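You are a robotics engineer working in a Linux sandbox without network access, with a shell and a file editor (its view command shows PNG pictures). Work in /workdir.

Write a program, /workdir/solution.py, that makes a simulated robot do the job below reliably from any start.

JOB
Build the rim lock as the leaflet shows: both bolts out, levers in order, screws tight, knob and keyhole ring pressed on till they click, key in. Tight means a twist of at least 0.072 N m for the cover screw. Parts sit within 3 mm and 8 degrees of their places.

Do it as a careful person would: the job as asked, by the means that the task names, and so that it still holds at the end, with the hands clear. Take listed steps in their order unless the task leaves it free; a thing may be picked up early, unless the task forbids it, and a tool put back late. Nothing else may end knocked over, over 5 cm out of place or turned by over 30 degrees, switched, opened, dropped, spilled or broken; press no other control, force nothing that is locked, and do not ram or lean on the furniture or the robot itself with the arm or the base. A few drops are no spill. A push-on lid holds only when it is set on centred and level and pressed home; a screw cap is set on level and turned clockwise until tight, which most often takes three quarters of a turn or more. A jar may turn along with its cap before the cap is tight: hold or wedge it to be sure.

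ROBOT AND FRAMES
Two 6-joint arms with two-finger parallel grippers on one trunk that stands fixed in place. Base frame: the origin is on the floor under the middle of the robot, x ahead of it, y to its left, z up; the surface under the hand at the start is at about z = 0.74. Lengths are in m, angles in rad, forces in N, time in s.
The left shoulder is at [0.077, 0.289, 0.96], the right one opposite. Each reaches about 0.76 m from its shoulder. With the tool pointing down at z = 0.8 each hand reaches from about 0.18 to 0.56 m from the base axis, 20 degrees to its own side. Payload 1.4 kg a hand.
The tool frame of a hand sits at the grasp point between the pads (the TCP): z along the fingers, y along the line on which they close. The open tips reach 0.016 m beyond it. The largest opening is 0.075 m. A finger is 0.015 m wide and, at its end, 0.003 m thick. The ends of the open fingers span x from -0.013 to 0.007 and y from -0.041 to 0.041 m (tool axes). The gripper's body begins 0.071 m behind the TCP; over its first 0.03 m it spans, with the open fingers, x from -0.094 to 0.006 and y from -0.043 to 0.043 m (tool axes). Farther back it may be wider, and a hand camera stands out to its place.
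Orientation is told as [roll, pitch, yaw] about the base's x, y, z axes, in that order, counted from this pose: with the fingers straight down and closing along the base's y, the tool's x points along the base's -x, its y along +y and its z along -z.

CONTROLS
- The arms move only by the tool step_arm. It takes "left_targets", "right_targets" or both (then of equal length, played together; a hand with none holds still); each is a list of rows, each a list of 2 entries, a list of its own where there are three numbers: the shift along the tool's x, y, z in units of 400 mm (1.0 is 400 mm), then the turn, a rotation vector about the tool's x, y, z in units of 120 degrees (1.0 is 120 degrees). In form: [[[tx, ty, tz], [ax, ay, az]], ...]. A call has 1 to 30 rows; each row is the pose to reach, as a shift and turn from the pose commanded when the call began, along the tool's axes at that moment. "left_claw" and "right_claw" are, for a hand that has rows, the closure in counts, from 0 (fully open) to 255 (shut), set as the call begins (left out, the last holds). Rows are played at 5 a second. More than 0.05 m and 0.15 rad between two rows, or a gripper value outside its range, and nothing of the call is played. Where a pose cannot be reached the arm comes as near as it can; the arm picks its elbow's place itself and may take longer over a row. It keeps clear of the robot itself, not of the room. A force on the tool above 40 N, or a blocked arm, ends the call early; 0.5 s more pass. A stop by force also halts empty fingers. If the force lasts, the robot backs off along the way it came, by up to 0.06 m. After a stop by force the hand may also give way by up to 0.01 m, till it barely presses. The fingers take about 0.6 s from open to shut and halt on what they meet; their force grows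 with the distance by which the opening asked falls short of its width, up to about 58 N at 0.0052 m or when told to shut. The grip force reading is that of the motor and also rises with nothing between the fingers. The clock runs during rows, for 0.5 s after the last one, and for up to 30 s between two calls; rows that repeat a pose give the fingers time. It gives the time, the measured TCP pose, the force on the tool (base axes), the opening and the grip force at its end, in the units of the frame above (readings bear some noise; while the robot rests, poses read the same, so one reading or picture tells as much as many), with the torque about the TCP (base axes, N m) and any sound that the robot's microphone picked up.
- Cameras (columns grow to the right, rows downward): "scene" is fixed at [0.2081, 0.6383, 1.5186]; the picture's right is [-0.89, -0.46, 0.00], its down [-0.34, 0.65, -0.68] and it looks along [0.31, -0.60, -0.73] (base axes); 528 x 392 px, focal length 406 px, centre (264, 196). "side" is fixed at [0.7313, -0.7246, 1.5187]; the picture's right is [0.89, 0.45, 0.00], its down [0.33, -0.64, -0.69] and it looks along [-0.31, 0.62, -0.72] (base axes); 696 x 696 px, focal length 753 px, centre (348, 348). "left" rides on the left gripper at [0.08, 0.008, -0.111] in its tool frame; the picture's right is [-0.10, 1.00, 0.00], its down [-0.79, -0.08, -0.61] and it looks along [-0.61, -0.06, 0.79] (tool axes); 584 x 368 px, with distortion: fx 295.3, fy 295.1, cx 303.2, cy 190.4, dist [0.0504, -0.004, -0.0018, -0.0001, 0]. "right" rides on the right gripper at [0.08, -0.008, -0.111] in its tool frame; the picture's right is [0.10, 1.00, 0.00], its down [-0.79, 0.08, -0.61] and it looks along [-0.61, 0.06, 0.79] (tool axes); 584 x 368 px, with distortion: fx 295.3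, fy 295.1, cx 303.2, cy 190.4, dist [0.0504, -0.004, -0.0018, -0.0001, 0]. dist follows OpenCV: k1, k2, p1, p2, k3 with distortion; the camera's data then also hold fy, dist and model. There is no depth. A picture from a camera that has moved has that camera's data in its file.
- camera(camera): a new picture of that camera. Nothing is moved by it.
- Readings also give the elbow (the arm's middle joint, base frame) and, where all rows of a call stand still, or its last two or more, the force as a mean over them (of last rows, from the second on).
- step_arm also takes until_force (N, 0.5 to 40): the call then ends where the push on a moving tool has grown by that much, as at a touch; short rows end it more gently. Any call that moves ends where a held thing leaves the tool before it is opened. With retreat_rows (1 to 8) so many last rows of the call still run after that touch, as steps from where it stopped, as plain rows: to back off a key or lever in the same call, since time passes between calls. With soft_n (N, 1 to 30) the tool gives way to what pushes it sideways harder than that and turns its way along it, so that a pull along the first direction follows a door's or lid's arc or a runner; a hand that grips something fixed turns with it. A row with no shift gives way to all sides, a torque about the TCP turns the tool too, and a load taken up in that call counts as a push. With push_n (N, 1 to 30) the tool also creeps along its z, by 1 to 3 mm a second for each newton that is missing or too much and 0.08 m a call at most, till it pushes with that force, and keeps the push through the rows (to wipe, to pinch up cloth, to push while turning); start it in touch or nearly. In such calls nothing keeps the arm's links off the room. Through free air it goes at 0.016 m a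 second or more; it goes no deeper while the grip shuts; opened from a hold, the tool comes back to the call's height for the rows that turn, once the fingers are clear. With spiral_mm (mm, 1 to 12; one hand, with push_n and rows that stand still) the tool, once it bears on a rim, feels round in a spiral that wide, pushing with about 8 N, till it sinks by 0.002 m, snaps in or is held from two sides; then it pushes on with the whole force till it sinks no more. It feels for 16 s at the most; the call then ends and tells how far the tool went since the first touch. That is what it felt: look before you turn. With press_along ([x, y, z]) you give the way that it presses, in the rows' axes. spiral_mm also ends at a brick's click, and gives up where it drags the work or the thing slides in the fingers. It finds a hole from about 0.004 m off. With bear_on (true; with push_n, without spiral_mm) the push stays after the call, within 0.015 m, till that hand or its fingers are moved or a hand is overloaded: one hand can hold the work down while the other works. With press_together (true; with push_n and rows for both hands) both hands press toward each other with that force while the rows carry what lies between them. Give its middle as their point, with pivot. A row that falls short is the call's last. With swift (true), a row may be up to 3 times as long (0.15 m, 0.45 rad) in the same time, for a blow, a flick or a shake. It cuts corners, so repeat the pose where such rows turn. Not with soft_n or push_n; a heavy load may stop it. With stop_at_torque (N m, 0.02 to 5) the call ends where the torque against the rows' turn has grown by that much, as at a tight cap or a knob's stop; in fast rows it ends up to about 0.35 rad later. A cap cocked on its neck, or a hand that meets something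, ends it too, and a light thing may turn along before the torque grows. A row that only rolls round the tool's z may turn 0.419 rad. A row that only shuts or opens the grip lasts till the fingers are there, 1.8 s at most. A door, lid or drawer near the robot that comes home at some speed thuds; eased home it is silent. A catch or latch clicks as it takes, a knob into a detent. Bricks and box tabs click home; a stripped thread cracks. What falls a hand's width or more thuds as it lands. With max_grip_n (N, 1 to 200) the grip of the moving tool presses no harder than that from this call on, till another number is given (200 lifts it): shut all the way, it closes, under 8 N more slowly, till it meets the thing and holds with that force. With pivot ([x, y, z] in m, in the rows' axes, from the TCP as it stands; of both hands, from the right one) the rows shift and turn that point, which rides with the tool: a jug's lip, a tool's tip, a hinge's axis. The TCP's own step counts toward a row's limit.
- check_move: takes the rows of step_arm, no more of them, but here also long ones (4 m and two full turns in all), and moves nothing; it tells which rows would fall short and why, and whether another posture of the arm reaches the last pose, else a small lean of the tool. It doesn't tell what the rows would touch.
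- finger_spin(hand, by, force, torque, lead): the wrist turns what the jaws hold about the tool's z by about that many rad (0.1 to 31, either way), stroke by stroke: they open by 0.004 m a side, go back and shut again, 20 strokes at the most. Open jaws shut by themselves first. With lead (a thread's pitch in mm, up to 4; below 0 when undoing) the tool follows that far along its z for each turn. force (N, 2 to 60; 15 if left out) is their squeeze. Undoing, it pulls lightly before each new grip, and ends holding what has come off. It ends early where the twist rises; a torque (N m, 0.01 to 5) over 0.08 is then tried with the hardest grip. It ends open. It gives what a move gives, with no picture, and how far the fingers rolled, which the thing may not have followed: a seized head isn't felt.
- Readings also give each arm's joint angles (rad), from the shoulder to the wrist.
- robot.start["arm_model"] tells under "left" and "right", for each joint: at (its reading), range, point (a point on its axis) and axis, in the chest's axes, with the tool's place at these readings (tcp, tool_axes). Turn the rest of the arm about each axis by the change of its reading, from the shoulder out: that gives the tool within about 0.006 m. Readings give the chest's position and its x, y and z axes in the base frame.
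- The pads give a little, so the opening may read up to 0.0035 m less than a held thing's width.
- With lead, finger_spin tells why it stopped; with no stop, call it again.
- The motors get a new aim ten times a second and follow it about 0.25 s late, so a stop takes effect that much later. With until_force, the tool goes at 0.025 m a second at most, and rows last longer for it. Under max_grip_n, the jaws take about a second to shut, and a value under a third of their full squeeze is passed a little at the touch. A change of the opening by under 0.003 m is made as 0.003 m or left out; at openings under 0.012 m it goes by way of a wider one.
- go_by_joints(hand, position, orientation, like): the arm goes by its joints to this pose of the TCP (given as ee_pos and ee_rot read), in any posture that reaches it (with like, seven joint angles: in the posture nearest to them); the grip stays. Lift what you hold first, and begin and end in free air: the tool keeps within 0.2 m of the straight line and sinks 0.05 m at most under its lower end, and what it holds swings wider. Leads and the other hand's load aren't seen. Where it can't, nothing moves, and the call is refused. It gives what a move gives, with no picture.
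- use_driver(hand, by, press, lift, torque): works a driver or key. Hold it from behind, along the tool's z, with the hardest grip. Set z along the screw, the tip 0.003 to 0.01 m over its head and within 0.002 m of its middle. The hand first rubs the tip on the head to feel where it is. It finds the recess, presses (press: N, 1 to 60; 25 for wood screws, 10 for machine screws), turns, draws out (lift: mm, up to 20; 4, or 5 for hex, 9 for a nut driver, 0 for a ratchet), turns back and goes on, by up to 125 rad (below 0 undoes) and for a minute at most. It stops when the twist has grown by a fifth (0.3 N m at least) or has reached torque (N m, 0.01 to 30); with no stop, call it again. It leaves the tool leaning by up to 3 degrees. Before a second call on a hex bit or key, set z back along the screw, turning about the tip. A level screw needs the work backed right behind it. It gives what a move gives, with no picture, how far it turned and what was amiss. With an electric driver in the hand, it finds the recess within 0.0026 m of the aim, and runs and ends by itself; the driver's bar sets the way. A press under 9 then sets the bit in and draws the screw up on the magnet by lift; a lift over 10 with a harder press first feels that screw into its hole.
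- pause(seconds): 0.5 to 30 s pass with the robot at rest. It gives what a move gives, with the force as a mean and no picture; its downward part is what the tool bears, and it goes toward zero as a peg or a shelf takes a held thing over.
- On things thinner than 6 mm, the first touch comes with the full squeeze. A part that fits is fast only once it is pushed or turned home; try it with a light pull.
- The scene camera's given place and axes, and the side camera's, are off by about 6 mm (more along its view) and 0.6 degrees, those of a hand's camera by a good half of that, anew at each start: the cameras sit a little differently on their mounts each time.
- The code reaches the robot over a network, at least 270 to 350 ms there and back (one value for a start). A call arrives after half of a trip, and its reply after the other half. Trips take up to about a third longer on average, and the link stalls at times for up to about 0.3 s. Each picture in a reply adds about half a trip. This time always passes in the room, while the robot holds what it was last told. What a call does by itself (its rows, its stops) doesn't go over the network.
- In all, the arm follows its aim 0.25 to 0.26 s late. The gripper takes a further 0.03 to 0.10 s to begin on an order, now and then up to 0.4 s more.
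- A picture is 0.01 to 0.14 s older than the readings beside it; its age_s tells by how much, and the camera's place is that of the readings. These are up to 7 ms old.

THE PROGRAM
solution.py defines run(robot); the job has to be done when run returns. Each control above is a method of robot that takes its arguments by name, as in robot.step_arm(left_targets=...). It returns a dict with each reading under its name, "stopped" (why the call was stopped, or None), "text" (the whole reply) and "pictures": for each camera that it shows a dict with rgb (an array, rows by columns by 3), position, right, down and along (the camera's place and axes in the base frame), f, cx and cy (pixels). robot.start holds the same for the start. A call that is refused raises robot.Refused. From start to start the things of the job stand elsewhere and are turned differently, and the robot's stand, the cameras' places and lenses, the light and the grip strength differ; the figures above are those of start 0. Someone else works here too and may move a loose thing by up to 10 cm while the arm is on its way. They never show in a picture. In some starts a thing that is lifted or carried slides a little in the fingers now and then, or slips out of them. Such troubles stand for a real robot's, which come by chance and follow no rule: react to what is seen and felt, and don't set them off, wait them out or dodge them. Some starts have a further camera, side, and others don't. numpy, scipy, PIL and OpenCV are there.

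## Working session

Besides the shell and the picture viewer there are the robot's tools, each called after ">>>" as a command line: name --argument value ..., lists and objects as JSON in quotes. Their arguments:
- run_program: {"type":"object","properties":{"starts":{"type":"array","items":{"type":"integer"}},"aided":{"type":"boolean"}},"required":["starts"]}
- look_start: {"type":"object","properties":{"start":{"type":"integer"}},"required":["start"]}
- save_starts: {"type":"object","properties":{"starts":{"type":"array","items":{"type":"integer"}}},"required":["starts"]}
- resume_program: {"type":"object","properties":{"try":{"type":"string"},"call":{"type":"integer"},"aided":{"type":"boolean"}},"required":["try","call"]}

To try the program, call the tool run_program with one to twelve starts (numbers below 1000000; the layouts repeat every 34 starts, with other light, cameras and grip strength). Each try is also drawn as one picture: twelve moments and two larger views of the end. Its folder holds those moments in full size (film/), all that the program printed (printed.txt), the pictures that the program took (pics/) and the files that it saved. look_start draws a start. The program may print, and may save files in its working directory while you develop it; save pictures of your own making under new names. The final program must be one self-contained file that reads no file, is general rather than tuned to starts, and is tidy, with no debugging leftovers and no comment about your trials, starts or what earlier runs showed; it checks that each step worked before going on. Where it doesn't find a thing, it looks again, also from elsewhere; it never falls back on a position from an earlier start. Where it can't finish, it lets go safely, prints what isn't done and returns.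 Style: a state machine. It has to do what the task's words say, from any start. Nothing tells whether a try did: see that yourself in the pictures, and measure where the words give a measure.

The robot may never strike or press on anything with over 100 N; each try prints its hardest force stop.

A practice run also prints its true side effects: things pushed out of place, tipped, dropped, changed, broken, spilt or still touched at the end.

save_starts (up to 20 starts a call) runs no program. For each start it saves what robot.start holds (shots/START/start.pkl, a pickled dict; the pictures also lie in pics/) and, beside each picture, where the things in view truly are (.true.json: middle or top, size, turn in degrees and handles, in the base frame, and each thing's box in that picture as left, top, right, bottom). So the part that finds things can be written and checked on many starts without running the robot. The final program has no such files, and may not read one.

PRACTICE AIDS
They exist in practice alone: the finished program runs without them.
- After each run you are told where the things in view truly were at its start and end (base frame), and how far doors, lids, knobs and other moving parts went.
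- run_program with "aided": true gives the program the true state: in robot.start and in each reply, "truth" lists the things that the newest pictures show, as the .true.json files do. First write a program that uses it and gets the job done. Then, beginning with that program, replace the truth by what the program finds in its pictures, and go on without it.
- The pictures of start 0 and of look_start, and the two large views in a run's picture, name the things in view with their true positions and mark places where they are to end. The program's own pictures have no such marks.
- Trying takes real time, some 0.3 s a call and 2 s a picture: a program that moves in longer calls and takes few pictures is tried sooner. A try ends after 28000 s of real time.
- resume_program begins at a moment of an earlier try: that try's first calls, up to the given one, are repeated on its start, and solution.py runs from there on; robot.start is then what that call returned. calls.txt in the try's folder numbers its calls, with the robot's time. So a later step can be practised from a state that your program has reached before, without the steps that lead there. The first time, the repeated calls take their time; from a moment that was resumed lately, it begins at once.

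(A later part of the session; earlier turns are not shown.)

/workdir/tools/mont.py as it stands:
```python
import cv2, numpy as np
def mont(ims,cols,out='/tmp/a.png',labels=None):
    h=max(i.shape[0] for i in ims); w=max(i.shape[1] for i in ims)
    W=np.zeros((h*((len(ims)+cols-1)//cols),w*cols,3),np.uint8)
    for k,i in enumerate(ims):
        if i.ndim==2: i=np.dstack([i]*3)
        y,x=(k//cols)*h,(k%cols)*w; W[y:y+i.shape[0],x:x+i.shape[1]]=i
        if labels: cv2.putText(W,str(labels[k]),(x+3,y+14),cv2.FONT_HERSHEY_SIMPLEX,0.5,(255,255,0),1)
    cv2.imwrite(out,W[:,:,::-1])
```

```bash
cd /workdir && cat src/k_hunt.py src/k_screw.py src/l_job.py
```

```text
# ---------------------------------------------------------------- looking for a part that has gone astray

def novelty(view, before):
    """From 0 to 1, how much each pixel differs from an earlier picture from the same place, shadows aside."""
    now = view.tints(0.9)
    then = sample(before.tints(0.9), before.project(view.ground(TABLE + 20)))
    then += np.median((now - then)[::4, ::4], axis=(0, 1))
    low, high = (spread(then, np.ones((3, 3), np.uint8)) for spread in (cv2.erode, cv2.dilate))
    change = np.maximum(np.maximum(now - high, (low - now) * np.float32([0.25, 1, 1])), 0)
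    return ramp(np.linalg.norm(change / (0.2, 0.06, 0.06), axis=2), 0.4, 1.1)


def jostled(poses, centre, spread, rng):
    """The poses, each shifted and turned at random about a point of the thing."""
    twists = rng.normal(size=(len(poses), 6)) * spread * (rng.random((len(poses), 6)) < 0.6)
    result = poses.copy()
    result[:, :3, :3] = rot(twists[:, 3:]) @ poses[:, :3, :3]
    result[:, :3, 3] += twists[:, :3] + (poses - result)[:, :3, :3] @ centre
    return result


class Hunt:
    """Looks for a part that may lie anywhere and anyhow, by its colour and by what has changed on the bench."""
    POINTS = 300

    def __init__(self, bench, part, leniency=1.0):
        self.bench, self.part, self.leniency = bench, part, leniency
        self.views, self.revisited, self.tried = [], {}, []

    # ---- pictures

    def add(self, view, before=None):
        """Works out, from -1 to 1, how much each pixel of a picture speaks for the part."""
        bench, part = self.bench, self.part
        view.materials = materials(view)
        table, free, own = (view.materials[name] / np.float32(255) for name in ("table", "free", part.colour))
        alike = [thing for thing in bench.things if thing.colour == part.colour or thing is bench.case
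                 or part.colour == "warm" and thing.shape is LEVER or part.colour in ("steel", "white")]
        known = silhouette(view, bench.others(part), 2) | (bench.clutter.gap(view.ground(TABLE + 3)) < 3)
        distinct = ~silhouette(view, bench.others(part, *set(bench.things) - set(alike)), 2)
        pro, con = np.where(known, own * distinct, 1 - table), table
        if before:
            stale = [(thing.shape, then) for thing, then in before.scene.items()
                     if then is not None and (thing is part or not np.array_equal(then, thing.where))]
            stale += [(thing.shape, thing.where) for thing, then in before.scene.items()
                      if thing.where is not None and thing is not part and not np.array_equal(then, thing.where)]
            fresh, changed = ~silhouette(view, stale, 3), novelty(view, before)
            pro = np.where(fresh, changed * (1 - table), pro)
            con = np.maximum(con, fresh * (1 - 0.7 * own))
        view.signs = (free * (pro - (1 - pro) * con)).astype(np.float32)
        view.materials["sought"] = (127.5 + 127.5 * view.signs).astype(np.uint8)
        self.views.append(view)
        return view

    def revisit(self, before):
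        if before not in self.revisited:
            view = self.bench.look_from(before.arm, before.arm.true_pose(before.reading))
            self.revisited[before] = self.add(self.bench.register(view) if before in self.bench.lock_views else view, before)
        return self.revisited[before]

    # ---- poses

    def agreement(self, views, where):
        """From -1 to 1, how much the pixels that a pose covers speak for the part."""
        points, others = apply(where, self.part.shape.some(self.POINTS)), self.bench.others(self.part)
        signs = np.concatenate([sample(view.signs, view.project(points))[view.sees(points + Z, others)] for view in views])
        return signs.sum() / (len(signs) + 10)

    def likelihood(self, views, poses):
        """How well each pose covers the signs of the part, and rests on something without sinking into it."""
        shape = self.part.shape
        points = apply_each(poses, shape.some(self.POINTS))
        cell, covered = 1.3 * np.sqrt(shape.area / self.POINTS), 0.0
        for view in views:
            uv = view.project(points)
            size = cell * view.focal[0] / np.linalg.norm(points[0, 0] - view.eye)
            cells = (uv // size).astype(int) % 32 @ (32, 1) + 1024 * np.arange(len(poses))[:, None]
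            covered += (sample(view.signs, uv) / np.bincount(cells.ravel())[cells]).sum(1)
        room = np.minimum(gaps(points[:, :100], self.bench.others(self.part)), points[:, :100, 2] - TABLE + 1)
        return covered * cell ** 2 / (shape.area / 4 * len(views)) - 2 * (room < 0).mean(1) - 0.03 * room.min(1).clip(2)

    def rough_poses(self, views, spot):
        """A few unlike poses near a spot that suit the signs, by random search."""
        part, shape, rng = self.part, self.part.shape, np.random.default_rng(0)
        square = np.tile(Rotation.create_group("O").as_matrix(), (100, 1, 1))
        turns = np.concatenate([Rotation.random(1200, random_state=0).as_matrix(),
                                spun(2, rng.uniform(0, 2 * np.pi, len(square)))[:, :3, :3] @ square])
        poses = np.array([lying(shape, r, TABLE) for r in turns])
        poses[:, :2, 3] += spot[:2] + rng.normal(size=(len(poses), 2)) * (4 + shape.radius / 5)
        poses[:, 2, 3] += rng.uniform(-0.3, 1, len(poses)).clip(0) * min(self.bench.roof(spot[None])[0] - TABLE, 45)
        scores = np.concatenate([self.likelihood(views, some) for some in np.array_split(poses, 4)])
        for count, scale in zip(np.geomspace(120, 24, 22).astype(int), np.geomspace(1, 0.1, 22)):
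            best = np.argsort(-scores)[:count]
            tries = jostled(np.repeat(poses[best], 9, 0), shape.centre, scale * sigmas(6 + shape.radius / 6, 25), rng)
            tries[::9] = poses[best]
            results = self.likelihood(views, tries).reshape(count, 9)
            poses, scores = tries[results.argmax(1) + 9 * np.arange(count)], results.max(1)
        unlike = []
        for where in poses[np.argsort(-scores)]:
            if all(np.dot(part.apart(where, other), (3, 1)) > 14 for other in unlike):
                unlike.append(where)
        middle = pose(shape.centre)
        flips = [unlike[0] @ middle @ pose(r=turn(axis, 180)) @ inv(middle) for axis in (X, Y, Z)]
        return unlike[:6] + flips

    def fit(self, views, guess):
        match, frame = self.bench.match(views, self.part, guess), pose(apply(guess, self.part.shape.centre), guess[:3, :3])
        swing = steps(1, 1) * min(8.0, 200 / self.part.shape.radius)
        found = match.search(guess, frame, *[steps(3, 1.5)] * 3, swing, swing, swing)
        found = match.refine(match.refine(found, frame, sigmas(2, 4)), frame, sigmas(2, 4), (1, 0.7, 0.7))
        return match.score(found), found

    def convincing(self, score, agreement):
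        return score > self.leniency * self.part.least_score and agreement > self.leniency * 0.3 - 0.2

    def examine(self, spot):
        """Takes a close look at a spot, and tells whether the part is there."""
        bench, part = self.bench, self.part
        self.tried.append(spot)
        close = bench.look_twice(spot, (200, 230, 270, 340))
        close = [self.add(bench.register(view) if bench.over_lock(spot, 70) else view) for view in close]
        if bench.over_lock(spot, 40):
            close += map(self.revisit, bench.lock_views)
        views = list(dict.fromkeys(close + best_views(list(self.revisited.values()), part.shape, pose(spot), [], 2)))
        guesses = self.rough_poses(views, spot) + [bench.case.where @ part.home] * bench.over_lock(spot, 0)
        fits = [self.fit(close, guess) for guess in guesses]
        merits = [score for score, _ in fits] + 0.2 * self.likelihood(views, np.array([where for _, where in fits]))
        score, where = fits[merits.argmax()]
        if not self.convincing(score, self.agreement(views, where)):
            return False
        part.lay(where, 2)
        return True

    # ---- searches

    def suspects(self, last):
        """The spots at which the pictures show signs of the part, the likeliest first."""
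        shape, chart = self.part.shape, Chart(list(self.revisited.values()), TABLE + 12)
        size = (3 + shape.radius / 2.5) / Chart.CELL
        shares = cv2.GaussianBlur(chart.of("sought").clip(0), (0, 0), size) * 2 * np.pi * (size * Chart.CELL) ** 2 / (shape.area / 6)
        peaks = (shares == ndimage.maximum_filter(shares, int(3 * size))) & (shares > 0.15)
        ranks = np.abs(np.log(shares[peaks])) + np.linalg.norm((chart.cells[peaks] - last)[:, :2], axis=1) / 150
        return [spot for spot in chart.cells[peaks][np.argsort(ranks)]
                if all(np.linalg.norm(spot - other) > 15 for other in self.tried)]

    def search(self, befores, last):
        for before in befores:
            self.revisit(before)
        return any(self.examine(spot) for spot in self.suspects(last)[:3])

    def find(self, last):
        """Looks near where the part was last, then all over the bench, and then once more from other places."""
        bench, self.part.where = self.bench, None
        near = sorted(bench.bench_views, key=lambda view: np.linalg.norm((view.eye + 340 * view.camera[:3, 2] - last)[:2]))
        first = bench.lock_views + near[:1] if bench.over_lock(last, 90) else near[:2]
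        if self.search(first, last) or self.search(bench.lock_views + bench.bench_views, last):
            return True
        self.part.dismissed.clear()
        return bench.locate(self.part, bench.look_round())

    def at_home(self):
        """Looks at the lock from two sides, and tells whether the part is in its place."""
        bench, part = self.bench, self.part
        views, home = [self.revisit(before) for before in bench.lock_views], bench.case.where @ part.home
        score, part.where = track(bench.match(views, part, home), home, pose(apply(home, part.shape.centre)),
                                  sigmas((1, 1, 1), (1.5, 1.5, 2)), (steps(6, 1), steps(6, 1), steps(3, 3), [0], [0], steps(9, 3)))
        return self.convincing(score, self.agreement(views, part.where)) and part.is_in(home)


# ---------------------------------------------------------------- turning a screw with the fingers

class Spinner:
    """One hand, upright over a screw that stands in its hole."""
    YAWS = np.arange(360, -360, -7.5)
    PITCH, TIGHT = 0.7, 0.1
    OPEN, SHUT = 19.0, 6.5

    def __init__(self, bench, screw):
        self.bench, self.screw = bench, screw
        self.home = bench.case.where @ screw.home
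        self.arm = bench.use(max(bench.arms, key=lambda arm: len(self.sweep(arm))))
        self.yaws = self.sweep(self.arm)
        if len(self.yaws) < 8:
            raise Setback(f"no hand can turn the {screw.name}")

    def tools(self, yaws):
        """Poses with the fingertips round the head, just above the cover."""
        return np.array([pose(apply(self.home, Z * 31), turn(Z, yaw) @ HAND_DOWN) for yaw in yaws])

    def sweep(self, arm):
        """The longest clockwise run of yaws that an arm can go through."""
        tools = self.tools(self.YAWS)
        runs, count = ndimage.label(np.minimum(arm.leeway(tools), arm.leeway(moved(tools, 18 * Z))) > 3)
        return max((self.YAWS[runs == k + 1] for k in range(count)), key=len, default=[])

    def measure(self):
        """Looks at the screw, and tells how far it stands above its seat."""
        self.arm.set_opening(self.OPEN)
        self.arm.travel(shifted(self.tools(self.yaws)[0], 14 * Z))
        view = self.arm.look()
        self.home = self.bench.sight_lock(view) @ self.screw.home
        guess = shifted(self.home, Z * (self.screw.where - self.home)[2, 3])
        score, self.screw.where = track(Match([view], SCREW, self.bench.others(self.screw)), guess, self.home,
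                                        sigmas((0.4, 0.4, 2), (3, 3, 0.1)), ([0], [0], steps(8, 1), [0], [0], [0]))
        if score < 0.22:
            raise Setback(f"the {self.screw.name} is not in its hole")
        return (self.screw.where - self.home)[2, 3]

    def run_down(self, depth):
        """Turns the screw in, stroke by stroke, by about that depth or till it grows stiff."""
        arm, tools = self.arm, self.tools(self.yaws)
        aims = [arm.aim_for(tool, arm.reading_for(before)) for before, tool in zip(tools, tools[1:])]
        arm.land(tools[0], Z, 10)
        start = arm.aim
        for _ in range(int(depth / self.PITCH * len(self.YAWS) / 2 / len(aims)) + 1):
            start = shifted(start, 0.7 * twist_between(arm.tool, tools[0], 16 * Z)[:3])
            arm.set_opening(self.SHUT)
            gripped = arm.opening > self.SHUT + 0.3
            stiff = gripped and not arm.try_play(aims, stop_at_torque=self.TIGHT + 0.04)
            arm.set_opening(self.OPEN)
            if stiff or not gripped:
                break
            arm.play([shifted(aim, 4 * Z) for aim in (*aims[::-3], start, start)], swift=True)
            arm.play([shifted(start, 2 * Z), start])
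        arm.move(shifted(arm.tool, 14 * Z))

    def tighten(self):
        """Turns on with the wrist's own feel for the twist, and tells whether that rose to the full torque at once."""
        arm = self.arm
        arm.land(self.tools(self.yaws)[0], Z, 10)
        arm.take(arm.robot.finger_spin(hand=arm.side, by=2.0, force=20, torque=self.TIGHT, lead=self.PITCH))
        rolled = re.search(r"fingers rolled: (-?[\d.]+)", arm.reply["text"])
        tight = "rose to the torque" in arm.reply["text"] and bool(rolled) and abs(float(rolled[1])) < 0.8
        arm.lose_aim()
        arm.move(shifted(arm.tool, 16 * Z))
        return tight


# ---------------------------------------------------------------- the job

class Job:
    """The state machine. Each state is a method that returns the next one, or None at the end."""
    PATIENCE = 12

    def __init__(self, robot):
        self.robot = robot
        self.bench = Bench([Arm(robot, side) for side in ("right", "left")])
        self.part = self.plan = self.hold = None
        self.last_seen = np.array([400.0, 0.0, TABLE])
        self.setbacks = 0

    def step(self, state):
        """Runs one state. A setback leads to recovery, and too many with one part to giving up."""
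        try:
            return state()
        except (Setback, ValueError, self.robot.Refused) as setback:
            print(f"{state.__name__}: {setback}")
            self.setbacks += 1
            return self.recover if self.setbacks <= self.PATIENCE else self.give_up

    @property
    def home(self):
        return self.bench.case.where @ self.part.home

    @property
    def leniency(self):
        """With each setback, a little less has to show of a part for it to count as seen."""
        return max(0.9 ** self.setbacks, 0.6)

    # ---- getting hold of a part

    def survey(self):
        for arm in self.bench.arms:
            arm.park()
        self.bench.survey()
        return self.next_part

    def next_part(self):
        self.part = next((part for part in self.bench.parts if not part.fitted), None)
        return self.examine if self.part else self.finish

    def examine(self):
        """Takes a close look at a steel part, since a scratch or a glint may pass for one from afar."""
        part = self.part
        if part.where is not None:
            self.last_seen = part.middle
        while part.where is not None and part.cue == "tint" and not self.sighted(self.bench.look_at(part.middle)):
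            part.dismissed.append(part.middle)
            self.bench.locate(part, self.bench.views)
        return self.find if part.where is None else self.choose

    def sighted(self, view):
        """Corrects the pose of the lying part by a close picture, and tells whether that shows it."""
        part = self.part
        doubt = sigmas((1.5, 1.5, 1), (2, 2, 3)) if part.tumbled else sigmas((1.5, 1.5, 0.5), (0.3, 0.3, 3))
        yaws = [0] if part.is_round(part.where) else steps(9, 3)
        score, where = track(self.bench.match([view], part, part.where), part.at_rest(part.where), pose(part.middle),
                             doubt, (steps(7, 1), steps(7, 1), [0], [0], [0], yaws))
        if score > self.leniency * part.least_score:
            part.where = where
        return part.where is where

    def confirm(self, view):
        if not self.sighted(view):
            raise Setback(f"the {self.part.name} is not where it was")

    def choose(self):
        self.plan = Planner(self.bench, self.part).best()
        if not np.isfinite(self.plan.cost):
            raise Setback(f"no hand can get at the {self.part.name}")
        return self.pick if self.plan.drag is None else self.drag

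    def drag(self):
        arm, part, grip = self.bench.use(self.plan.arm), self.part, self.plan.grip
        arm.set_opening(grip.width)
        arm.travel(shifted(part.where @ grip.tool, 20 * Z))
        self.confirm(arm.look())
        arm.move(shifted(part.where @ grip.tool, 3 * Z), 4.0)
        arm.drag(self.plan.drag)
        part.where = shifted(part.where, self.plan.drag)
        self.setbacks += 1
        return self.find if self.setbacks <= self.PATIENCE else self.give_up

    def pick(self):
        arm, part, grip = self.bench.use(self.plan.arm), self.part, self.plan.grip
        way = way_in(part.where @ grip.tool)
        arm.set_opening(grip.width + grip.slack + 6)
        arm.travel(shifted(part.where @ grip.tool, 45 * way))
        self.confirm(arm.look())
        arm.set_opening(grip.width + grip.slack)
        arm.settle(shifted(part.where @ grip.tool, 18 * way), 2.5, 16 * Z, way)
        self.confirm(arm.look())
        arm.land(part.where @ grip.tool, way, 12, hand_at(part.where @ grip.tool, grip.width)[:, 2].min() < TABLE + 1)
        self.take_hold(arm, grip, part.where)
        self.hold.inspect(arm.look())
        arm.move(shifted(arm.tool, 45 * Z), 8.0)
        arm.weigh()
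        self.see_held()
        return self.fit if self.plan.stop is None else self.hand_over if self.plan.taker else self.set_down

    def take_hold(self, arm, grip, where):
        hold = Hold(self.bench, arm, self.part, grip, where)
        if not hold.firm:
            raise Setback(f"the fingers missed the {self.part.name}")
        self.hold = hold

    def see_held(self):
        """Looks at the part in the fingers, and returns the picture."""
        view = self.hold.arm.look()
        if not self.hold.firm or self.hold.inspect(view) < 0.8 * self.leniency * self.part.least_score:
            raise Setback(f"the {self.part.name} is not in the fingers as it should be")
        return view

    def let_go(self, way):
        hold, self.hold = self.hold, None
        hold.let_go(way)

    def set_down(self):
        hold, stop, part = self.hold, self.plan.stop, self.part
        self.bench.use(hold.arm).travel(hold.tool_for(shifted(stop, 35 * Z)))
        hold.inspect(hold.arm.look())
        hold.bring(shifted(stop, 6 * Z), 2.0)
        hold.sink(stop, hold.arm.strain(apply(hold.in_hand, part.tip))[2])
        self.let_go(40 * way_in(hold.arm.tool))
        part.lay(part.where, 5)
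        return self.choose if self.sighted(hold.arm.look()) else self.find

    def hand_over(self):
        giving, taker, grip, part = self.hold, self.plan.taker, self.plan.taker_grip, self.part
        giver = giving.arm
        giver.travel(giving.tool_for(self.plan.stop))
        self.see_held()
        taker.set_opening(grip.width + grip.slack)
        where = giving.where
        taker.travel(where @ grip.tool @ pose(-45 * Z))
        fingers = [(shape, giver.tool @ place) for shape, place in hand_shapes(giver.opening)]
        for back in (18, 0):
            match = Match([taker.look()], part.shape, fingers, part.cue)
            frame = pose(apply(where, part.shape.centre), taker.tool[:3, :3])
            _, where = track(match, where, frame, sigmas(1.2, 1), (steps(5, 1), steps(5, 1), [0], [0], [0], steps(3, 3)))
            taker.settle(where @ grip.tool @ pose(-back * Z), 1.0)
        self.take_hold(taker, grip, where)
        giving.let_go(-45 * giver.tool[:3, 2])
        giver.park()
        self.see_held()
        return self.fit

    # ---- putting it in

    def sight_home(self):
        view = self.see_held()
        return self.bench.sight_lock(view, (self.part.shape, self.hold.where)) @ self.part.home

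    def fit(self):
        hold, part, arm = self.hold, self.part, self.hold.arm
        if not Planner(self.bench, part).face_home(hold):
            raise Setback(f"the {part.name} sits badly in the fingers")
        arm.travel(hold.tool_for(shifted(self.home, Z * (part.entry + 18))))
        for _ in range(3):
            hold.bring(shifted(self.sight_home(), Z * (part.entry + 5)), 2.5)
            home = self.sight_home()
            arm.hop(shifted(arm.aim, Z * (part.entry + 3) - hold.offset(home)))
            if hold.feel_in(shifted(home, Z * part.drop)):
                self.let_go(Z * (part.entry + 22))
                part.where = shifted(self.home, Z * (4 if part.finish == "screw" else 0))
                return self.fasten
            arm.move(hold.tool_for(shifted(home, Z * (part.entry + 12))), 8.0)
        raise Setback(f"the {part.name} would not go in")

    def fasten(self):
        if self.part.fast or not self.part.finish:
            return self.check
        return self.screw_down if self.part.finish == "screw" else self.press_home

    def press_home(self):
        part = self.part
        plan = Planner(self.bench, part).for_pressing()
        if not np.isfinite(plan.cost):
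            raise Setback(f"no hand can press the {part.name} on")
        arm, grip = self.bench.use(plan.arm), plan.grip
        arm.set_opening(grip.width + grip.slack)
        arm.travel(shifted(self.home @ grip.tool, 25 * Z))
        home = shifted(self.bench.sight_lock(arm.look()) @ part.home, Z)
        arm.land(home @ grip.tool, Z, 12)
        self.take_hold(arm, grip, home)
        arm.press()
        if not arm.clicked:
            raise Setback(f"the {part.name} did not click")
        self.let_go(Z * (part.entry + 22))
        return self.check

    def screw_down(self):
        spinner = Spinner(self.bench, self.part)
        height = spinner.measure()
        for _ in range(7):
            spinner.run_down(max(height, 1.0))
            height = spinner.measure()
            if height < 2 and spinner.tighten():
                self.part.fast = True
                return self.check
        raise Setback(f"the {self.part.name} would not tighten")

    def check(self):
        hunt = Hunt(self.bench, self.part, self.leniency)
        if not hunt.at_home():
            raise Setback(f"the {self.part.name} is not seen in its place")
        self.part.where = self.home
        self.bench.lock_views = [view.keep(self.bench.things) for view in hunt.views]
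        return self.accept

    def accept(self):
        self.part.where, self.part.fitted = self.home, True
        self.plan, self.setbacks = None, 0
        return self.next_part

    # ---- setbacks

    def recover(self):
        """Gets the empty hands clear. A part that is still held is set down, and any other is looked for."""
        if self.plan:
            self.part.failed_grips += [grip.tool for grip in (self.plan.grip, self.plan.taker_grip) if grip]
            self.plan = None
        if self.hold:
            self.hold.arm.take(self.robot.pause(seconds=1))
            if not self.hold.firm:
                self.part.where, self.hold = self.hold.where, None
        for arm in self.bench.arms:
            if not arm.parked and not (self.hold and self.hold.arm is arm):
                arm.withdraw()
        if self.part:
            return self.put_back if self.hold else self.find
        return self.next_part if self.bench.lock_views else self.survey

    def put_back(self):
        self.plan = Plan(stop=Planner(self.bench, self.part).way_down(self.hold))
        return self.set_down

    def find(self):
        part = self.part
        if part.where is not None:
            self.last_seen = part.middle
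        if not Hunt(self.bench, part, self.leniency).find(self.last_seen):
            raise Setback(f"the {part.name} was not found")
        if not part.is_in(self.home):
            return self.choose
        return self.fasten if part.finish and not part.fast else self.accept

    def give_up(self):
        """Sets down what is held, gets the hands clear and says what is left to do."""
        if self.hold and self.step(self.put_back) == self.set_down:
            self.step(self.set_down)
        self.hold = None
        self.step(self.recover)
        self.step(self.finish)
        print("Not done:", ", ".join(part.name for part in self.bench.parts if not part.fitted) or "parking the hands")

    def finish(self):
        for arm in self.bench.arms:
            arm.park()


def run(robot):
    job = Job(robot)
    state = job.survey
    while state:
        state = job.step(state)
```

```bash
cd /workdir && cat dev/wrap.py dev/x7.py tools/mk.py tools/ev.py tools/snap.py tools/sub.py; ls tools dev runs | head -120
```

```text
# ================================================================ development wrapper
import zlib, pickle, time, io, os, traceback
VERBOSE = False
class Tap:
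    def __init__(s, robot, calls=0): s.r, s.start, s.calls, s.t, s.last = robot, robot.start, calls, 0.0, None
    def __getattr__(s, name):
        def call(**kw):
            out = getattr(s.r, name)(**kw); s.calls += 1; s.t = out.get('time', s.t); s.last = out
            odd = [l for l in out.get('text', '').split('\n') if l and not l.startswith(('left_', 'right_', 'chest', 'time', 'stops so far', 'left joints allow', 'right joints allow'))]
            if odd and name != 'camera': say('   <%s %s> %s' % (name, {k: v for k, v in kw.items() if 'targets' not in k and k != 'press_along'}, ' | '.join(odd)[:500]), {k: out[k] for k in out if 'sound' in k})
            return out
        return call
_LOG = open('log.txt', 'w'); _EV = open('events.pkl', 'wb'); _TAP = [None]; _JOB = [None]; _N = [0]
def say(*a):
    t = _TAP[0]; print('%4d %6.1f' % (t.calls, t.t), *a, file=_LOG, flush=True)
def f1(v): return '[' + ' '.join('%.1f' % x for x in v) + ']'
def tw(t): return f1(t[:3]) + f1(np.degrees(t[3:]))
def _name(shape): return next((k for k, v in globals().items() if v is shape), None)
def _rec(v): return dict(vid=v.vid, origin=getattr(v, 'origin', None), picture=dict(v.picture, rgb=None), camera=v.camera, side=v.arm.side, opening=v.opening, mount=v.arm.mount, reading=v.reading)
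def _vid(v):
    pickle.dump(('view', _rec(v)), _EV); return v.vid
_look = Arm.look
def look(self):
    v = _look(self); v.vid, v.opening = _TAP[0].calls, self.opening; return v
Arm.look = look
_scene = lambda d: {t.name: w for t, w in d.items()}
_add, _examine, _convincing, _suspects = Hunt.add, Hunt.examine, Hunt.convincing, Hunt.suspects
def add(self, view, before=None):
    pickle.dump(('add', self.part.name, _vid(view), before and _vid(before), before and _scene(before.scene), {t.name: t.where for t in self.bench.things}, _TAP[0].calls), _EV); _EV.flush()
    return _add(self, view, before)
def examine(self, spot):
    say('   EXAMINE', f1(spot)); self.fits = []; r = _examine(self, spot)
    pickle.dump(('examine', self.part.name, [v.vid for v in self.views], spot, self.part.where, self.fits, _TAP[0].calls), _EV); _EV.flush()
    say('   fits', ' '.join('%.2f' % s for s, _ in self.fits), 'views', [v.vid for v in self.views], '->', r, r and (f1(self.part.middle), 'tumbled' * self.part.tumbled, 'up', np.round(self.part.where[2, :3], 2))); return r
_hfit = Hunt.fit
def hfit(self, views, guess):
    r = _hfit(self, views, guess); self.fits.append(r); return r
def convincing(self, score, agreement):
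    say('   CONVINCING', self.part.name, 'score %.2f agreement %.2f' % (score, agreement)); return _convincing(self, score, agreement)
def suspects(self, last):
    r = _suspects(self, last); say('   suspects', *[f1(s[:2]) for s in r[:6]], 'last', f1(last)); return r
Hunt.add, Hunt.examine, Hunt.convincing, Hunt.suspects, Hunt.fit = add, examine, convincing, suspects, hfit
_step = Job.step
def step(self, state):
    def traced():
        try: return state()
        except Exception as e:
            say('SETBACK', state.__name__, self.part and self.part.name, repr(e) if isinstance(e, Setback) else traceback.format_exc()); raise
    traced.__name__ = state.__name__
    return _step(self, traced)
Job.step = step
_press = Arm.press
def press(self):
    t = self.tool; _press(self); say('    pressed', self.clicked, tw(twist_between(t, self.tool, 10 * Z)))
Arm.press = press
_tp = Arm.try_play
def try_play(self, aims, **k):
    r = _tp(self, aims, **k); F = np.array(self.reply[self.side + '_wrist_force'])
    if np.linalg.norm(F) > 12: say('      force', f1(F))
    return r
Arm.try_play = try_play
def _fit(kind, views, shape, others, guess, found, score):
    ids = [_vid(v) for v in views]
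    pickle.dump(('fit', kind, ids, _name(shape), [(_name(s), w) for s, w in others], guess, found, score, _TAP[0].calls), _EV); _EV.flush()
    say('   %s v%s %s score %.2f moved %s' % (kind, ids, _name(shape), score, tw(twist_between(guess, found, shape.centre))))
_track = track
def track(match, guess, *a):
    s, f = _track(match, guess, *a); _fit('track', match.views, match.shape, match.others, guess, f, s); return s, f
_lower = Arm.lower
def lower(self, depth, *a):
    t = self.tool; _lower(self, depth, *a)
    if VERBOSE: say('      lower %.1f' % depth, 'went', f1((self.tool - t)[:3, 3]), 'strain', f1(self.strain(16 * Z)), 'tip above table %.1f' % (hand_at(self.tool, self.opening)[:, 2].min() - TABLE))
Arm.lower = lower
_hop = Arm.hop
def hop(self, landing, *a, **k):
    shift, t = (landing - self.aim)[:3, 3], self.tool; _hop(self, landing, *a, **k); h = _JOB[0].hold; g = getattr(h, 'goal', None)
    if VERBOSE or g is not None: say('      hop', f1(shift), 'went', f1((self.tool - t)[:3, 3]), 'at ' + f1(h.offset(g)) if g is not None else '')
Arm.hop = hop
_land = Arm.land
def land(self, target, *a):
    c = _TAP[0].calls; _land(self, target, *a); say('    landed in', _TAP[0].calls - c, tw(twist_between(target, self.tool, 16 * Z)))
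Arm.land = land
_sink, _feel = Hold.sink, Hold.feel_in
def sink(self, goal, *a):
    c, o = _TAP[0].calls, self.offset(goal); r = _sink(self, goal, *a); say('     sink from', f1(o), 'to', f1(self.offset(goal)), 'in', _TAP[0].calls - c, r); return r
def feel_in(self, goal, *a):
    self.goal = goal; c = _TAP[0].calls; r = _feel(self, goal, *a); say('    FEEL', self.part.name, r, 'calls', _TAP[0].calls - c, tw(twist_between(goal, self.where, self.part.tip))); self.goal = None; return r
Hold.sink, Hold.feel_in = sink, feel_in
_settle = Arm.settle
def settle(self, target, within=1.0, point=(0, 0, 0), *a):
    c = _TAP[0].calls; _settle(self, target, within, point, *a); say('    settled in', _TAP[0].calls - c, tw(twist_between(target, self.tool, point)))
Arm.settle = settle
_travel = Arm.travel
def travel(self, target):
    t = _TAP[0].t; _travel(self, target); say('    travel %s %.1f s' % (self.side, _TAP[0].t - t), tw(twist_between(target, self.tool, (0, 0, 0))), 'droop', f1(self.droop * 1000) if self.droop.any() else '')
Arm.travel = travel
_so = Arm.set_opening
def set_opening(self, width, *a):
    t = self.tool; _so(self, width, *a); say('    opening %s %.1f -> %.1f' % (self.side, width, self.opening), 'tool went', f1((self.tool - t)[:3, 3]))
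Arm.set_opening = set_opening
KEEP = ('where', 'tumbled', 'fitted', 'dismissed', 'failed_grips', 'fast')
def snapshot(job, state):
    b = job.bench; things = [b.case, b.rack, b.stand, *b.parts]
    d = dict(start=dict(_TAP[0].start), state=state.__name__, part=job.part and job.part.name, calls=_TAP[0].calls,
             arms=[{k: v for k, v in vars(a).items() if k not in ('robot', 'linkage', 'reply', 'roof')} for a in b.arms],
             things={t.name: {k: getattr(t, k) for k in KEEP if hasattr(t, k)} for t in things},
             bench={k: v for k, v in vars(b).items() if k in ('rounds',)}, clutter=b.clutter and vars(b.clutter))
    if d['clutter'] and not os.path.exists('clutter.pkl'): pickle.dump({k: v if k == 'low' else np.clip(v, -127, 127).astype(np.int8) for k, v in d['clutter'].items()}, open('clutter.pkl', 'wb'))
    d['clutter'] = bool(d['clutter']); d['job'] = dict(last_seen=job.last_seen, setbacks=job.setbacks)
    d['refs'] = {k: [dict(_rec(v), scene=_scene(v.scene)) for v in getattr(b, k)] for k in ('bench_views', 'lock_views')}
    d['start']['pictures'] = {k: dict(p, rgb=None) for k, p in d['start']['pictures'].items()}
    grip = lambda g: g and vars(g); side = lambda a: a and b.arms.index(a)
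    if job.plan: p = job.plan; d['plan'] = (p.cost, side(p.arm), grip(p.grip), p.stop, side(p.taker), grip(p.taker_grip), p.drag)
    if job.hold: h = job.hold; d['hold'] = (side(h.arm), grip(h.grip), {k: v for k, v in vars(h).items() if k not in ('bench', 'arm', 'part', 'grip')})
    os.makedirs('snap', exist_ok=True); pickle.dump(d, open('snap/%d.pkl' % d['calls'], 'wb'))
def restore(d, tap):
    tap.start, tap.calls = d['start'], d['calls']; job = Job(tap); b = job.bench
    for a, v in zip(b.arms, d['arms']): vars(a).update(v)
    for t in [b.case, b.rack, b.stand, *b.parts]: vars(t).update(d['things'][t.name])
    vars(b).update(d['bench'])
    if d['clutter']: b.clutter = Clutter.__new__(Clutter); vars(b.clutter).update(d['clutter'])
    for a in b.arms:
        if b.clutter: a.roof, a.charted = b.roof, True
    vars(job).update(d.get('job', {}))
    for k, recs in d.get('refs', {}).items():
        for r in recs:
            v = View(dict(r['picture'], rgb=cv2.imdecode(r['jpg'], 1)), r['camera']); v.arm = next(a for a in b.arms if a.side == r['side'])
            v.vid, v.origin, v.opening, v.reading, v.shapes = r['vid'], r['origin'], r['opening'], r['reading'], hand_shapes(r['opening'])
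            v.hand = [(s, inv(v.arm.mount) @ w) for s, w in v.shapes]; v.scene = {t: r['scene'][t.name] for t in b.things}; getattr(b, k).append(v)
    b.views = list(b.bench_views)
    job.part = d['part'] and b.named[d['part']]
    grip = lambda g: g and Grip(**{'slack': 8.0, **g}); arm = lambda k: None if k is None else b.arms[k]
    if 'plan' in d: p = d['plan']; job.plan = Plan(p[0], arm(p[1]), grip(p[2]), p[3], arm(p[4]), grip(p[5]), *p[6:])
    if 'hold' in d:
        h = job.hold = Hold.__new__(Hold); h.bench, h.arm, h.part, h.grip = b, arm(d['hold'][0]), job.part, grip(d['hold'][1]); vars(h).update(d['hold'][2])
    return job, getattr(job, d['state'])
def run(robot):
    tap = _TAP[0] = Tap(robot); Tap.Refused = robot.Refused; t0 = time.time()
    if RESUME: job, state = restore(pickle.loads(zlib.decompress(__import__('base64').b85decode(RESUME))), tap)
    else: job = Job(tap); state = job.survey
    _JOB[0] = job
    if START_STATE: state = getattr(job, START_STATE)
    while state:
        snapshot(job, state); name = state.__name__
        if STOP(job, name): break
        say('==', name, job.part and job.part.name, '(real %.0f s, cpu %.0f s)' % (time.time() - t0, time.process_time()))
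        try:
            state = job.step(state) if hasattr(job, 'step') else state()
        except Exception as e:
            say(traceback.format_exc()); print('EXC', name, job.part and job.part.name, repr(e)); break
        if name == 'choose' and job.plan and job.plan.arm:
            p = job.plan; tilt = lambda T: '%.0f°' % np.degrees(np.arccos(-T[2, 2]))
            say('   plan', p.arm.side, 'cost %.1f' % p.cost, 'width', p.grip.width, 'at', f1(job.part.middle), 'tilt', tilt(job.part.where @ p.grip.tool), 'drag ' + f1(p.drag) if p.drag is not None else 'handover' if p.taker else 'relay to ' + f1(p.stop[:3, 3]) if p.stop is not None else 'direct')
    print('calls', tap.calls, 'sim %.0f' % tap.t, 'real %.0f' % (time.time() - t0), 'fitted', sum(p.fitted for p in job.bench.parts))
# far parts first (picked and set down), then each part is dropped once on the way
_rng = np.random.default_rng(int(time.time() * 1000) % 100000); _dropped = set(); _far = []
_next, _jfit, _accept = Job.next_part, Job.fit, Job.accept
def next_part(self):
    b = self.bench
    if FAR and not _far:
        far = lambda p: min(np.linalg.norm((p.middle - a.linkage.base)[:2]) for a in b.arms) if p.where is not None else 0
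        p = max(b.parts, key=far); _far.append(p); say('FAR', p.name, far(p))
        if far(p) > 690: self.part = p; return self.examine
        _far.append(None)
    return _next(self)
def fit(self):
    part, hold = self.part, self.hold
    if len(_far) == 1:
        _far.append(None); self.put_back(); self.set_down(); self.plan, self.setbacks = None, 0; return self.next_part
    if part.name not in _dropped and DROP(part):
        _dropped.add(part.name); arm = hold.arm
        if Planner(self.bench, part).face_home(hold):
            off = np.r_[_rng.normal(size=2) * _rng.choice([15, 50, 90]), 0]
            for k in (1, .5, 0):
                tool = hold.tool_for(shifted(self.home, off * k + Z * (part.entry + _rng.uniform(30, 60))))
                if arm.leeway(tool) > 3 and tool[0, 3] > 270: break
            arm.travel(tool); say('FORCED DROP', part.name, f1(apply(hold.where, part.shape.centre))); arm.set_opening(min(arm.opening + 20, WIDEST)); raise Setback('forced drop')
    return _jfit(self)
Job.next_part, Job.fit = next_part, fit
FAR = True; DROP = lambda part: True
#!/usr/bin/env python3
"""mk.py [--resume RUN CALL] [--stop EXPR] [--state NAME] [--extra FILE] [--final]: builds solution.py"""
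import argparse,glob,pickle,zlib,base64,cv2,os
p=argparse.ArgumentParser(); p.add_argument('--resume',nargs=2); p.add_argument('--stop',default='False'); p.add_argument('--state'); p.add_argument('--extra'); p.add_argument('--final',action='store_true'); a=p.parse_args()
s=''.join(open(f).read() for f in sorted(glob.glob('/workdir/src/*.py')))
if not a.final:
    s=s.replace('\ndef run(robot):','\ndef final_run(robot):')+open('/workdir/dev/wrap.py').read(); blob=None
    if a.resume:
        run=a.resume[0]; d=pickle.load(open('/workdir/runs/%s/snap/%s.pkl'%tuple(a.resume),'rb'))
        if d['clutter'] is True: d['clutter']=pickle.load(open(f'/workdir/runs/{run}/clutter.pkl','rb'))
        for recs in d.get('refs',{}).values():
            for r in recs:
                r['origin']=r['origin'] or run
                r['jpg']=cv2.imencode('.jpg',cv2.imread('/workdir/runs/%s/pics/%03d_%s.png'%(r['origin'],r['vid'],r['side']))[:,:,::-1].copy(),[cv2.IMWRITE_JPEG_QUALITY,95,cv2.IMWRITE_JPEG_SAMPLING_FACTOR,cv2.IMWRITE_JPEG_SAMPLING_FACTOR_444])[1]
        blob=base64.b85encode(zlib.compress(pickle.dumps(d)))
    s+='RESUME = %r\nSTART_STATE = %r\nSTOP = lambda job, state: %s\n'%(blob,a.state,a.stop)
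    if a.extra: s+=open(a.extra).read()
compile(s,'solution.py','exec'); open('/workdir/solution.py','w').write(s); print(len(s))
from lib import *
class FakeArm: pass
def folder(run): return f'/workdir/runs/{run}' if os.path.exists(f'/workdir/runs/{run}') else glob.glob(f'/workdir/runs/{run}*')[0]
class Lazy(View):
    def __init__(s,r,run):
        s.file='%s/pics/%03d_%s.png'%(folder(r['origin'] or run),r['vid'],r['side']); s._rgb=None; View.__init__(s,r['picture'],r['camera'])
        s.side,s.opening,s.mount,s.reading,s.vid=r['side'],r['opening'],r['mount'],r['reading'],r['vid']; s.shapes=hand_shapes(s.opening); s.hand=[(a,inv(s.mount)@w) for a,w in s.shapes]; s.tool=s.camera@inv(s.mount)
    @property
    def rgb(s):
        if s._rgb is None: s._rgb=cv2.imread(s.file)[:,:,::-1].copy()
        return s._rgb
    @rgb.setter
    def rgb(s,v): pass
def events(run,more=None):
    f=open(folder(run)+'/events.pkl','rb'); V={}; F=[]
    while True:
        try: e=pickle.load(f)
        except Exception: break
        if e[0]=='view': V[e[1]['vid']]=Lazy(e[1],run)
        elif e[0]=='fit':
            _,kind,ids,sh,others,guess,found,score,call=e; G=globals(); o=R(); o.kind,o.views,o.name,o.shape,o.guess,o.found,o.score,o.call=kind,[V[i] for i in ids],sh,G.get(sh),guess,found,score,call
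            o.others=[(G[s],w) for s,w in others if s]; F.append(o)
        elif more is not None: more.append((e,dict(V)))
    return V,F
class R: pass
def show(run,picks,size=520,cols=3,guess=False):
    """picks: list of 'vid' or 'vid:SHAPE' (crop round that shape); all fits of the view are drawn"""
    V,F=events(run); ims=[]; labels=[]
    for p in picks:
        vid,*rest=str(p).split(':'); v=V[int(vid)]; fs=[f for f in F if v.vid in [u.vid for u in f.views]]
        items=[(f.shape,f.guess if guess else f.found) for f in fs]; box=None; pad=12
        if rest and rest[0]=='all': box=[(0,0),(583,367)]
        elif rest and rest[0][0].isdigit(): b=list(map(int,rest[0].split(','))); box=[b[:2],b[2:]]; pad=0
        elif rest:
            f=next(f for f in fs if f.name==rest[0]); box=v.project(apply(f.found,f.shape.skin)); box=np.clip(box,0,[583,367]); pad=22
        U=[(w:=next(u for u in f.views if u.vid==v.vid)).project(apply(T,w.visible_edges(f.shape,T,f.others)[0])) for f,(S,T) in zip(fs,items)]
        B=np.vstack(U) if box is None else np.array(box); 
        if not len(B): B=np.array([(0,0),(583,367)])
        a=np.clip(B.min(0)-pad,0,[570,355]).astype(int); b=np.maximum(B.max(0)+pad,a+10).astype(int)
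        im=v.rgb[a[1]:b[1],a[0]:b[0]]; im=(255*np.clip(im/max(np.percentile(im,97),1),0,1)**.7).astype(np.uint8); z=size/max(im.shape[:2])
        im=cv2.resize(im,None,fx=z,fy=z,interpolation=cv2.INTER_CUBIC)
        for A,c in zip(U,[(255,0,0),(0,255,0),(0,255,255),(255,0,255),(255,255,0)]*3):
            for u in ((A-a+.5)*z-.5).round().astype(int):
                if 0<=u[0]<im.shape[1] and 0<=u[1]<im.shape[0]: im[u[1],u[0]]=c
        ims.append(im); labels.append('v%s '%vid+' '.join('%s %.2f'%(f.name[:5],f.score) for f in fs))
    mont(ims,cols,labels=labels)
if __name__=='__main__':
    a=sys.argv[2:]; kw={k:int(v) for k,v in (x.split('=') for x in a if '=' in x)}
    show(sys.argv[1],[x for x in a if '=' not in x],**kw)
from layouts import *
def load_snap(run,call):
    d=pickle.load(open(f'/workdir/runs/{run}/snap/{call}.pkl','rb')); r=R(); r.start=d['start']; job=Job(r); b=job.bench
    for a,v in zip(b.arms,d['arms']): vars(a).update(v)
    for t in [b.case,b.rack,b.stand,*b.parts]: vars(t).update(d['things'][t.name])
    if d['clutter'] is True: d['clutter']=pickle.load(open(f'/workdir/runs/{run}/clutter.pkl','rb'))
    if d['clutter']: b.clutter=Clutter.__new__(Clutter); vars(b.clutter).update(d['clutter'])
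    job.d=d; return job
def why(B,p):
    P=Planner(B,p)
    for arm in B.arms:
        T=p.where@P.tools; rise=30*way_in(T); ok=np.isfinite(P.own); n0=ok.sum(); l0=arm.leeway(T); l1=arm.leeway(moved(T,rise))
        ok0=ok&(l0>2); ok&=np.isfinite(P.reach_costs(arm,T,rise)); pts=hand_at(T,P.widths+P.slacks)
        ok2=ok&((pts[...,2]-MARGIN).min(1)>TABLE-.5); ok3=ok2&(B.clutter.leaflet_gap(pts)>MARGIN).all(1)&(platform_gap(pts)>25).all(1); c=P.pick_costs(arm,p.where)
        print(' ',p.name,p.middle.round(),arm.side,'own',n0,'reach',ok0.sum(),ok.sum(),'table',ok2.sum(),'leaflet',ok3.sum(),'free',np.isfinite(c).sum(),'home',np.isfinite(P.home[arm]).sum(),'best leeway %.1f'%np.where(np.isfinite(P.own),l0,-9).max())
def sub(f,a,b):
    f='/workdir/src/'+f if '/' not in f else f
    s=open(f).read(); assert s.count(a)==1,(f,a,s.count(a)); open(f,'w').write(s.replace(a,b))
def cut(f,start,end,new):
    """replaces from `start` up to (not including) `end`"""
    f='/workdir/src/'+f if '/' not in f else f
    s=open(f).read(); assert s.count(start)==1,(f,start,s.count(start)); i=s.index(start); j=s.index(end,i+1) if end else len(s); open(f,'w').write(s[:i]+new+s[j:])
dev:
cases.pkl
kin0.py
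leaflets.pkl
params0.py
survey.py
wrap.py
x1.py
x2.py
x3.py
x4.py
x5.py
x6.py
x7.py

runs:
003_start0
004_start0
005_start0
006_start0
007_start0
008_start0
009_start0
010_start1
011_start9
012_start0
012_start12
012_start15
012_start22
013_start0
013_start2
013_start3
013_start4
014_start2
015_start4
016_start0
016_start16
016_start19
016_start7
017_start19
018_start19
019_start19
020_start19
021_start19
022_start19
023_start19
024_start19
025_start19
026_start19
027_start19
028_start19
029_start19
030_start19
031_start19
032_start19
033_start19
034_start21
035_start18
035_start21
035_start23
035_start28
035_start30

tools:
ba.py
calfit.py
dimfit.py
dry.py
ev.py
fitparts.py
handfit.py
handfit2.py
kinfit.py
layouts.py
lib.py
mk.py
mont.py
offline.py
ortho.py
plans.py
resnap.py
resurvey.py
scores.py
sfm.py
snap.py
stats.py
sub.py
truth.py
```

```bash
cd /workdir && cat tools/lib.py tools/resurvey.py tools/truth.py 2>/dev/null | head -150; for s in 21 18; do echo == $s; tail -n 30 runs/035_start$s/log.txt | cut -c1-220; done
```

```text
import sys,pickle,time,glob,os
sys.path.insert(0,'/workdir/tools')
for _f in sorted(glob.glob('/workdir/src/*.py')): exec(compile(open(_f).read(),_f,'exec'))
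from mont import mont
np.set_printoptions(precision=2,suppress=True,linewidth=200)
def draw(v,items,z=3,pad=12,others=(),box=None):
    U=[v.project(apply(T,v.visible_edges(S,T,others)[0])) for S,T in items]; A=np.vstack(U+[v.project(apply(items[0][1],items[0][0].centre[None]))])
    B=A if box is None else np.array(box); a=np.clip(B.min(0)-pad,0,[570,355]).astype(int); b=np.maximum(B.max(0)+pad,a+10).astype(int)
    im=v.rgb[a[1]:b[1],a[0]:b[0]]; im=(255*np.clip(im/max(np.percentile(im,97),1),0,1)**.8).astype(np.uint8)
    if z>10: z=min(8,z/max(im.shape[:2]))
    im=cv2.resize(im,None,fx=z,fy=z,interpolation=cv2.INTER_CUBIC)
    for u in ((A-a+.5)*z-.5).round().astype(int):
        if 0<=u[0]<im.shape[1] and 0<=u[1]<im.shape[0]: im[u[1],u[0]]=(255,0,0)
    return im
import sys; sys.path.insert(0,'/workdir/tools')
from snap import *
import json
def pictures(run):
    out=[]
    for f in sorted(glob.glob(f'/workdir/runs/{run}/pics/*.json'),key=lambda f:int(os.path.basename(f).split('_')[0])):
        b=os.path.basename(f)[:-5]; k,side=b.split('_')[:2]
        if int(k) and side in('left','right'):
            p=json.load(open(f)); p['file']=f[:-4]+'png'; p['side']=side; p['call']=int(k); out.append(p)
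    return out
def resurvey(run,keep=None):
    d=pickle.load(open(f'/workdir/runs/{run}/snap/0.pkl','rb')); r=R(); r.start=d['start']; B=Job(r).bench; P=pictures(run)
    nominal={a.side:a.mount.copy() for a in B.arms}
    def look(a):
        p=P.pop(0); assert p['side']==a.side; p['rgb']=cv2.imread(p['file'])[:,:,::-1].copy()
        rd=camera_pose(p)@inv(nominal[a.side]); q=a.linkage.joints(rd)[0]; a.play_taken=np.clip(a.play_taken+a.swing-q,-a.PLAY,a.PLAY); a.swing=q
        a.reading=nudged(rd,np.r_[0,0,0,Z*a.play_taken],a.linkage.base)
        v=View(p); v.arm,v.reading,v.shapes=a,a.reading,hand_shapes(75); a.place(v); return v
    for a in B.arms:
        a.look=lambda a=a:look(a); a.travel=a.set_opening=a.park=lambda *x:None
    cal=B.calibrate
    def calibrate(s): B.last=s; cal(s)
    B.calibrate=calibrate
    B.survey(); return B
def save_sightings(run):
    B=resurvey(run); T=[B.case,B.rack,B.stand,*B.parts]
    pickle.dump(([(a.mount,a.errors) for a in B.arms],{t.name:t.where for t in T},[(B.arms.index(s.view.arm),s.view.reading,s.thing.name,s.seen,s.weight) for s in B.last]),open(f'/workdir/runs/{run}/sight.pkl','wb'))
def load_sightings(run):
    d=pickle.load(open(f'/workdir/runs/{run}/snap/0.pkl','rb')); r=R(); r.start=d['start']; B=Job(r).bench; A,W,SS=pickle.load(open(f'/workdir/runs/{run}/sight.pkl','rb'))
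    T={t.name:t for t in [B.case,B.rack,B.stand,*B.parts]}
    for a,(m,e) in zip(B.arms,A): a.mount,a.errors=m,np.r_[e,np.zeros(len(Arm.ERROR_DOUBT)-len(e))]
    for k,w in W.items(): T[k].where=w
    S=[]
    for i,rd,k,seen,w in SS:
        s=Sighting.__new__(Sighting); s.view=R(); s.view.arm,s.view.reading=B.arms[i],rd; s.thing,s.seen,s.weight=T[k],seen,w; S.append(s)
    return B,S
if __name__=='__main__':
    for run in sys.argv[1:]: t=time.time(); save_sightings(run); print(run,time.time()-t,flush=True)
import json,glob,sys,os
def truth(n):
    T={}
    for f in sorted(glob.glob(f'/workdir/shots/{n}/pics/*.true.json')):
        for t in json.load(open(f))['things']:
            k=(t['name'],tuple(t.get('centre',t.get('top',[]))))
            T.setdefault(k,dict(t,cams=[]))['cams'].append(os.path.basename(f).split('_')[1].split('.')[0])
    return list(T.values())
if __name__=='__main__':
    for n in sys.argv[1:]:
        print('start',n)
        for t in sorted(truth(n),key=lambda t:t['name']):
            print('  ',{k:v for k,v in t.items() if k!='box'})
== 21
 119  337.4 == recover knob (real 554 s, cpu 114 s)
 121  340.7     opening right 79.0 -> 75.0 tool went [0.0 0.0 0.1]
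 122  342.3 == find knob (real 558 s, cpu 114 s)
 123  348.8     travel right 6.5 s [1.5 1.6 -0.0][0.1 -0.1 0.1] droop 
 124  355.3     travel left 6.5 s [1.1 1.5 0.8][0.1 -0.1 -0.1] droop 
 127  363.8     travel left 7.2 s [1.1 -0.1 0.4][0.0 -0.0 -0.1] droop 
 128  370.1     travel right 6.3 s [-0.1 -2.1 0.1][-0.2 -0.0 -0.2] droop 
 130  371.4    suspects [780.0 57.9] [416.0 -26.1] last [753.8 57.6 764.1]
 130  371.4    EXAMINE [780.0 57.9 752.0]
 130  371.4 SETBACK find knob Setback('no camera can be brought to a place')
 130  371.4 == recover knob (real 587 s, cpu 115 s)
 132  374.7     opening right 79.0 -> 75.0 tool went [0.1 -0.2 0.2]
 133  376.3 == find knob (real 591 s, cpu 115 s)
 134  382.7     travel right 6.4 s [1.9 0.4 -0.2][0.0 -0.2 -0.2] droop 
 135  389.3     travel left 6.6 s [0.7 2.3 1.1][0.2 0.0 -0.2] droop 
 138  397.8     travel left 7.2 s [1.9 -2.9 -0.5][-0.3 -0.1 -0.1] droop 
 139  404.1     travel right 6.3 s [1.8 -2.4 -1.0][-0.3 -0.2 0.0] droop 
 141  405.4    suspects [780.0 58.4] [396.0 -277.6] last [753.8 57.6 764.1]
 141  405.4    EXAMINE [780.0 58.4 752.0]
 141  405.4 SETBACK find knob Setback('no camera can be brought to a place')
 141  405.4 == recover knob (real 620 s, cpu 115 s)
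 143  408.7     opening right 79.0 -> 75.0 tool went [0.0 -0.0 0.2]
 144  410.3 == find knob (real 624 s, cpu 116 s)
 145  416.7     travel right 6.4 s [1.7 1.4 -0.9][0.2 0.0 0.0] droop 
 146  423.3     travel left 6.6 s [-1.3 0.6 3.1][0.0 0.1 -0.1] droop 
 149  431.7     travel left 7.1 s [2.2 -2.5 1.8][-0.1 -0.2 -0.1] droop 
 150  438.1     travel right 6.4 s [0.1 -1.6 2.2][-0.1 0.5 -0.2] droop 
 152  439.4    suspects [778.0 58.9] [392.0 -289.1] last [753.8 57.6 764.1]
 152  439.4    EXAMINE [778.0 58.9 752.0]
 152  439.4 SETBACK find knob Setback('no camera can be brought to a place')
== 18
 176  444.1 Traceback (most recent call last):
  File "solution.py", line 2689, in run
    state = job.step(state) if hasattr(job, 'step') else state()
            ~~~~~~~~^^^^^^^
  File "solution.py", line 2591, in step
    return _step(self, traced)
  File "solution.py", line 2288, in step
    return state()
  File "solution.py", line 2587, in traced
    try: return state()
                ~~~~~^^
  File "solution.py", line 2515, in find
    if not Hunt(self.bench, part, self.leniency).find(self.last_seen):
           ~~~~~~~~~~~~~~~~~~~~~~~~~~~~~~~~~~~~~~~~~~^^^^^^^^^^^^^^^^
  File "solution.py", line 2189, in find
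    if self.search(first, last) or self.search(bench.lock_views + bench.bench_views, last):
       ~~~~~~~~~~~^^^^^^^^^^^^^
  File "solution.py", line 2182, in search
    return any(self.examine(spot) for spot in self.suspects(last)[:3])
  File "solution.py", line 2182, in <genexpr>
    return any(self.examine(spot) for spot in self.suspects(last)[:3])
               ~~~~~~~~~~~~^^^^^^
  File "solution.py", line 2573, in examine
    say('   EXAMINE', f1(spot)); self.fits = []; r = _examine(self, spot)
                                                     ~~~~~~~~^^^^^^^^^^^^
  File "solution.py", line 2158, in examine
    guesses = self.rough_poses(views, spot) + [bench.case.where @ part.home] * bench.over_lock(spot, 0)
                                              ~~~~~~~~~~~~~~~~~~~~~~~~~~~~~~~^~~~~~~~~~~~~~~~~~~~~~~~~~
TypeError: can't multiply sequence by non-int of type 'numpy.bool'
```

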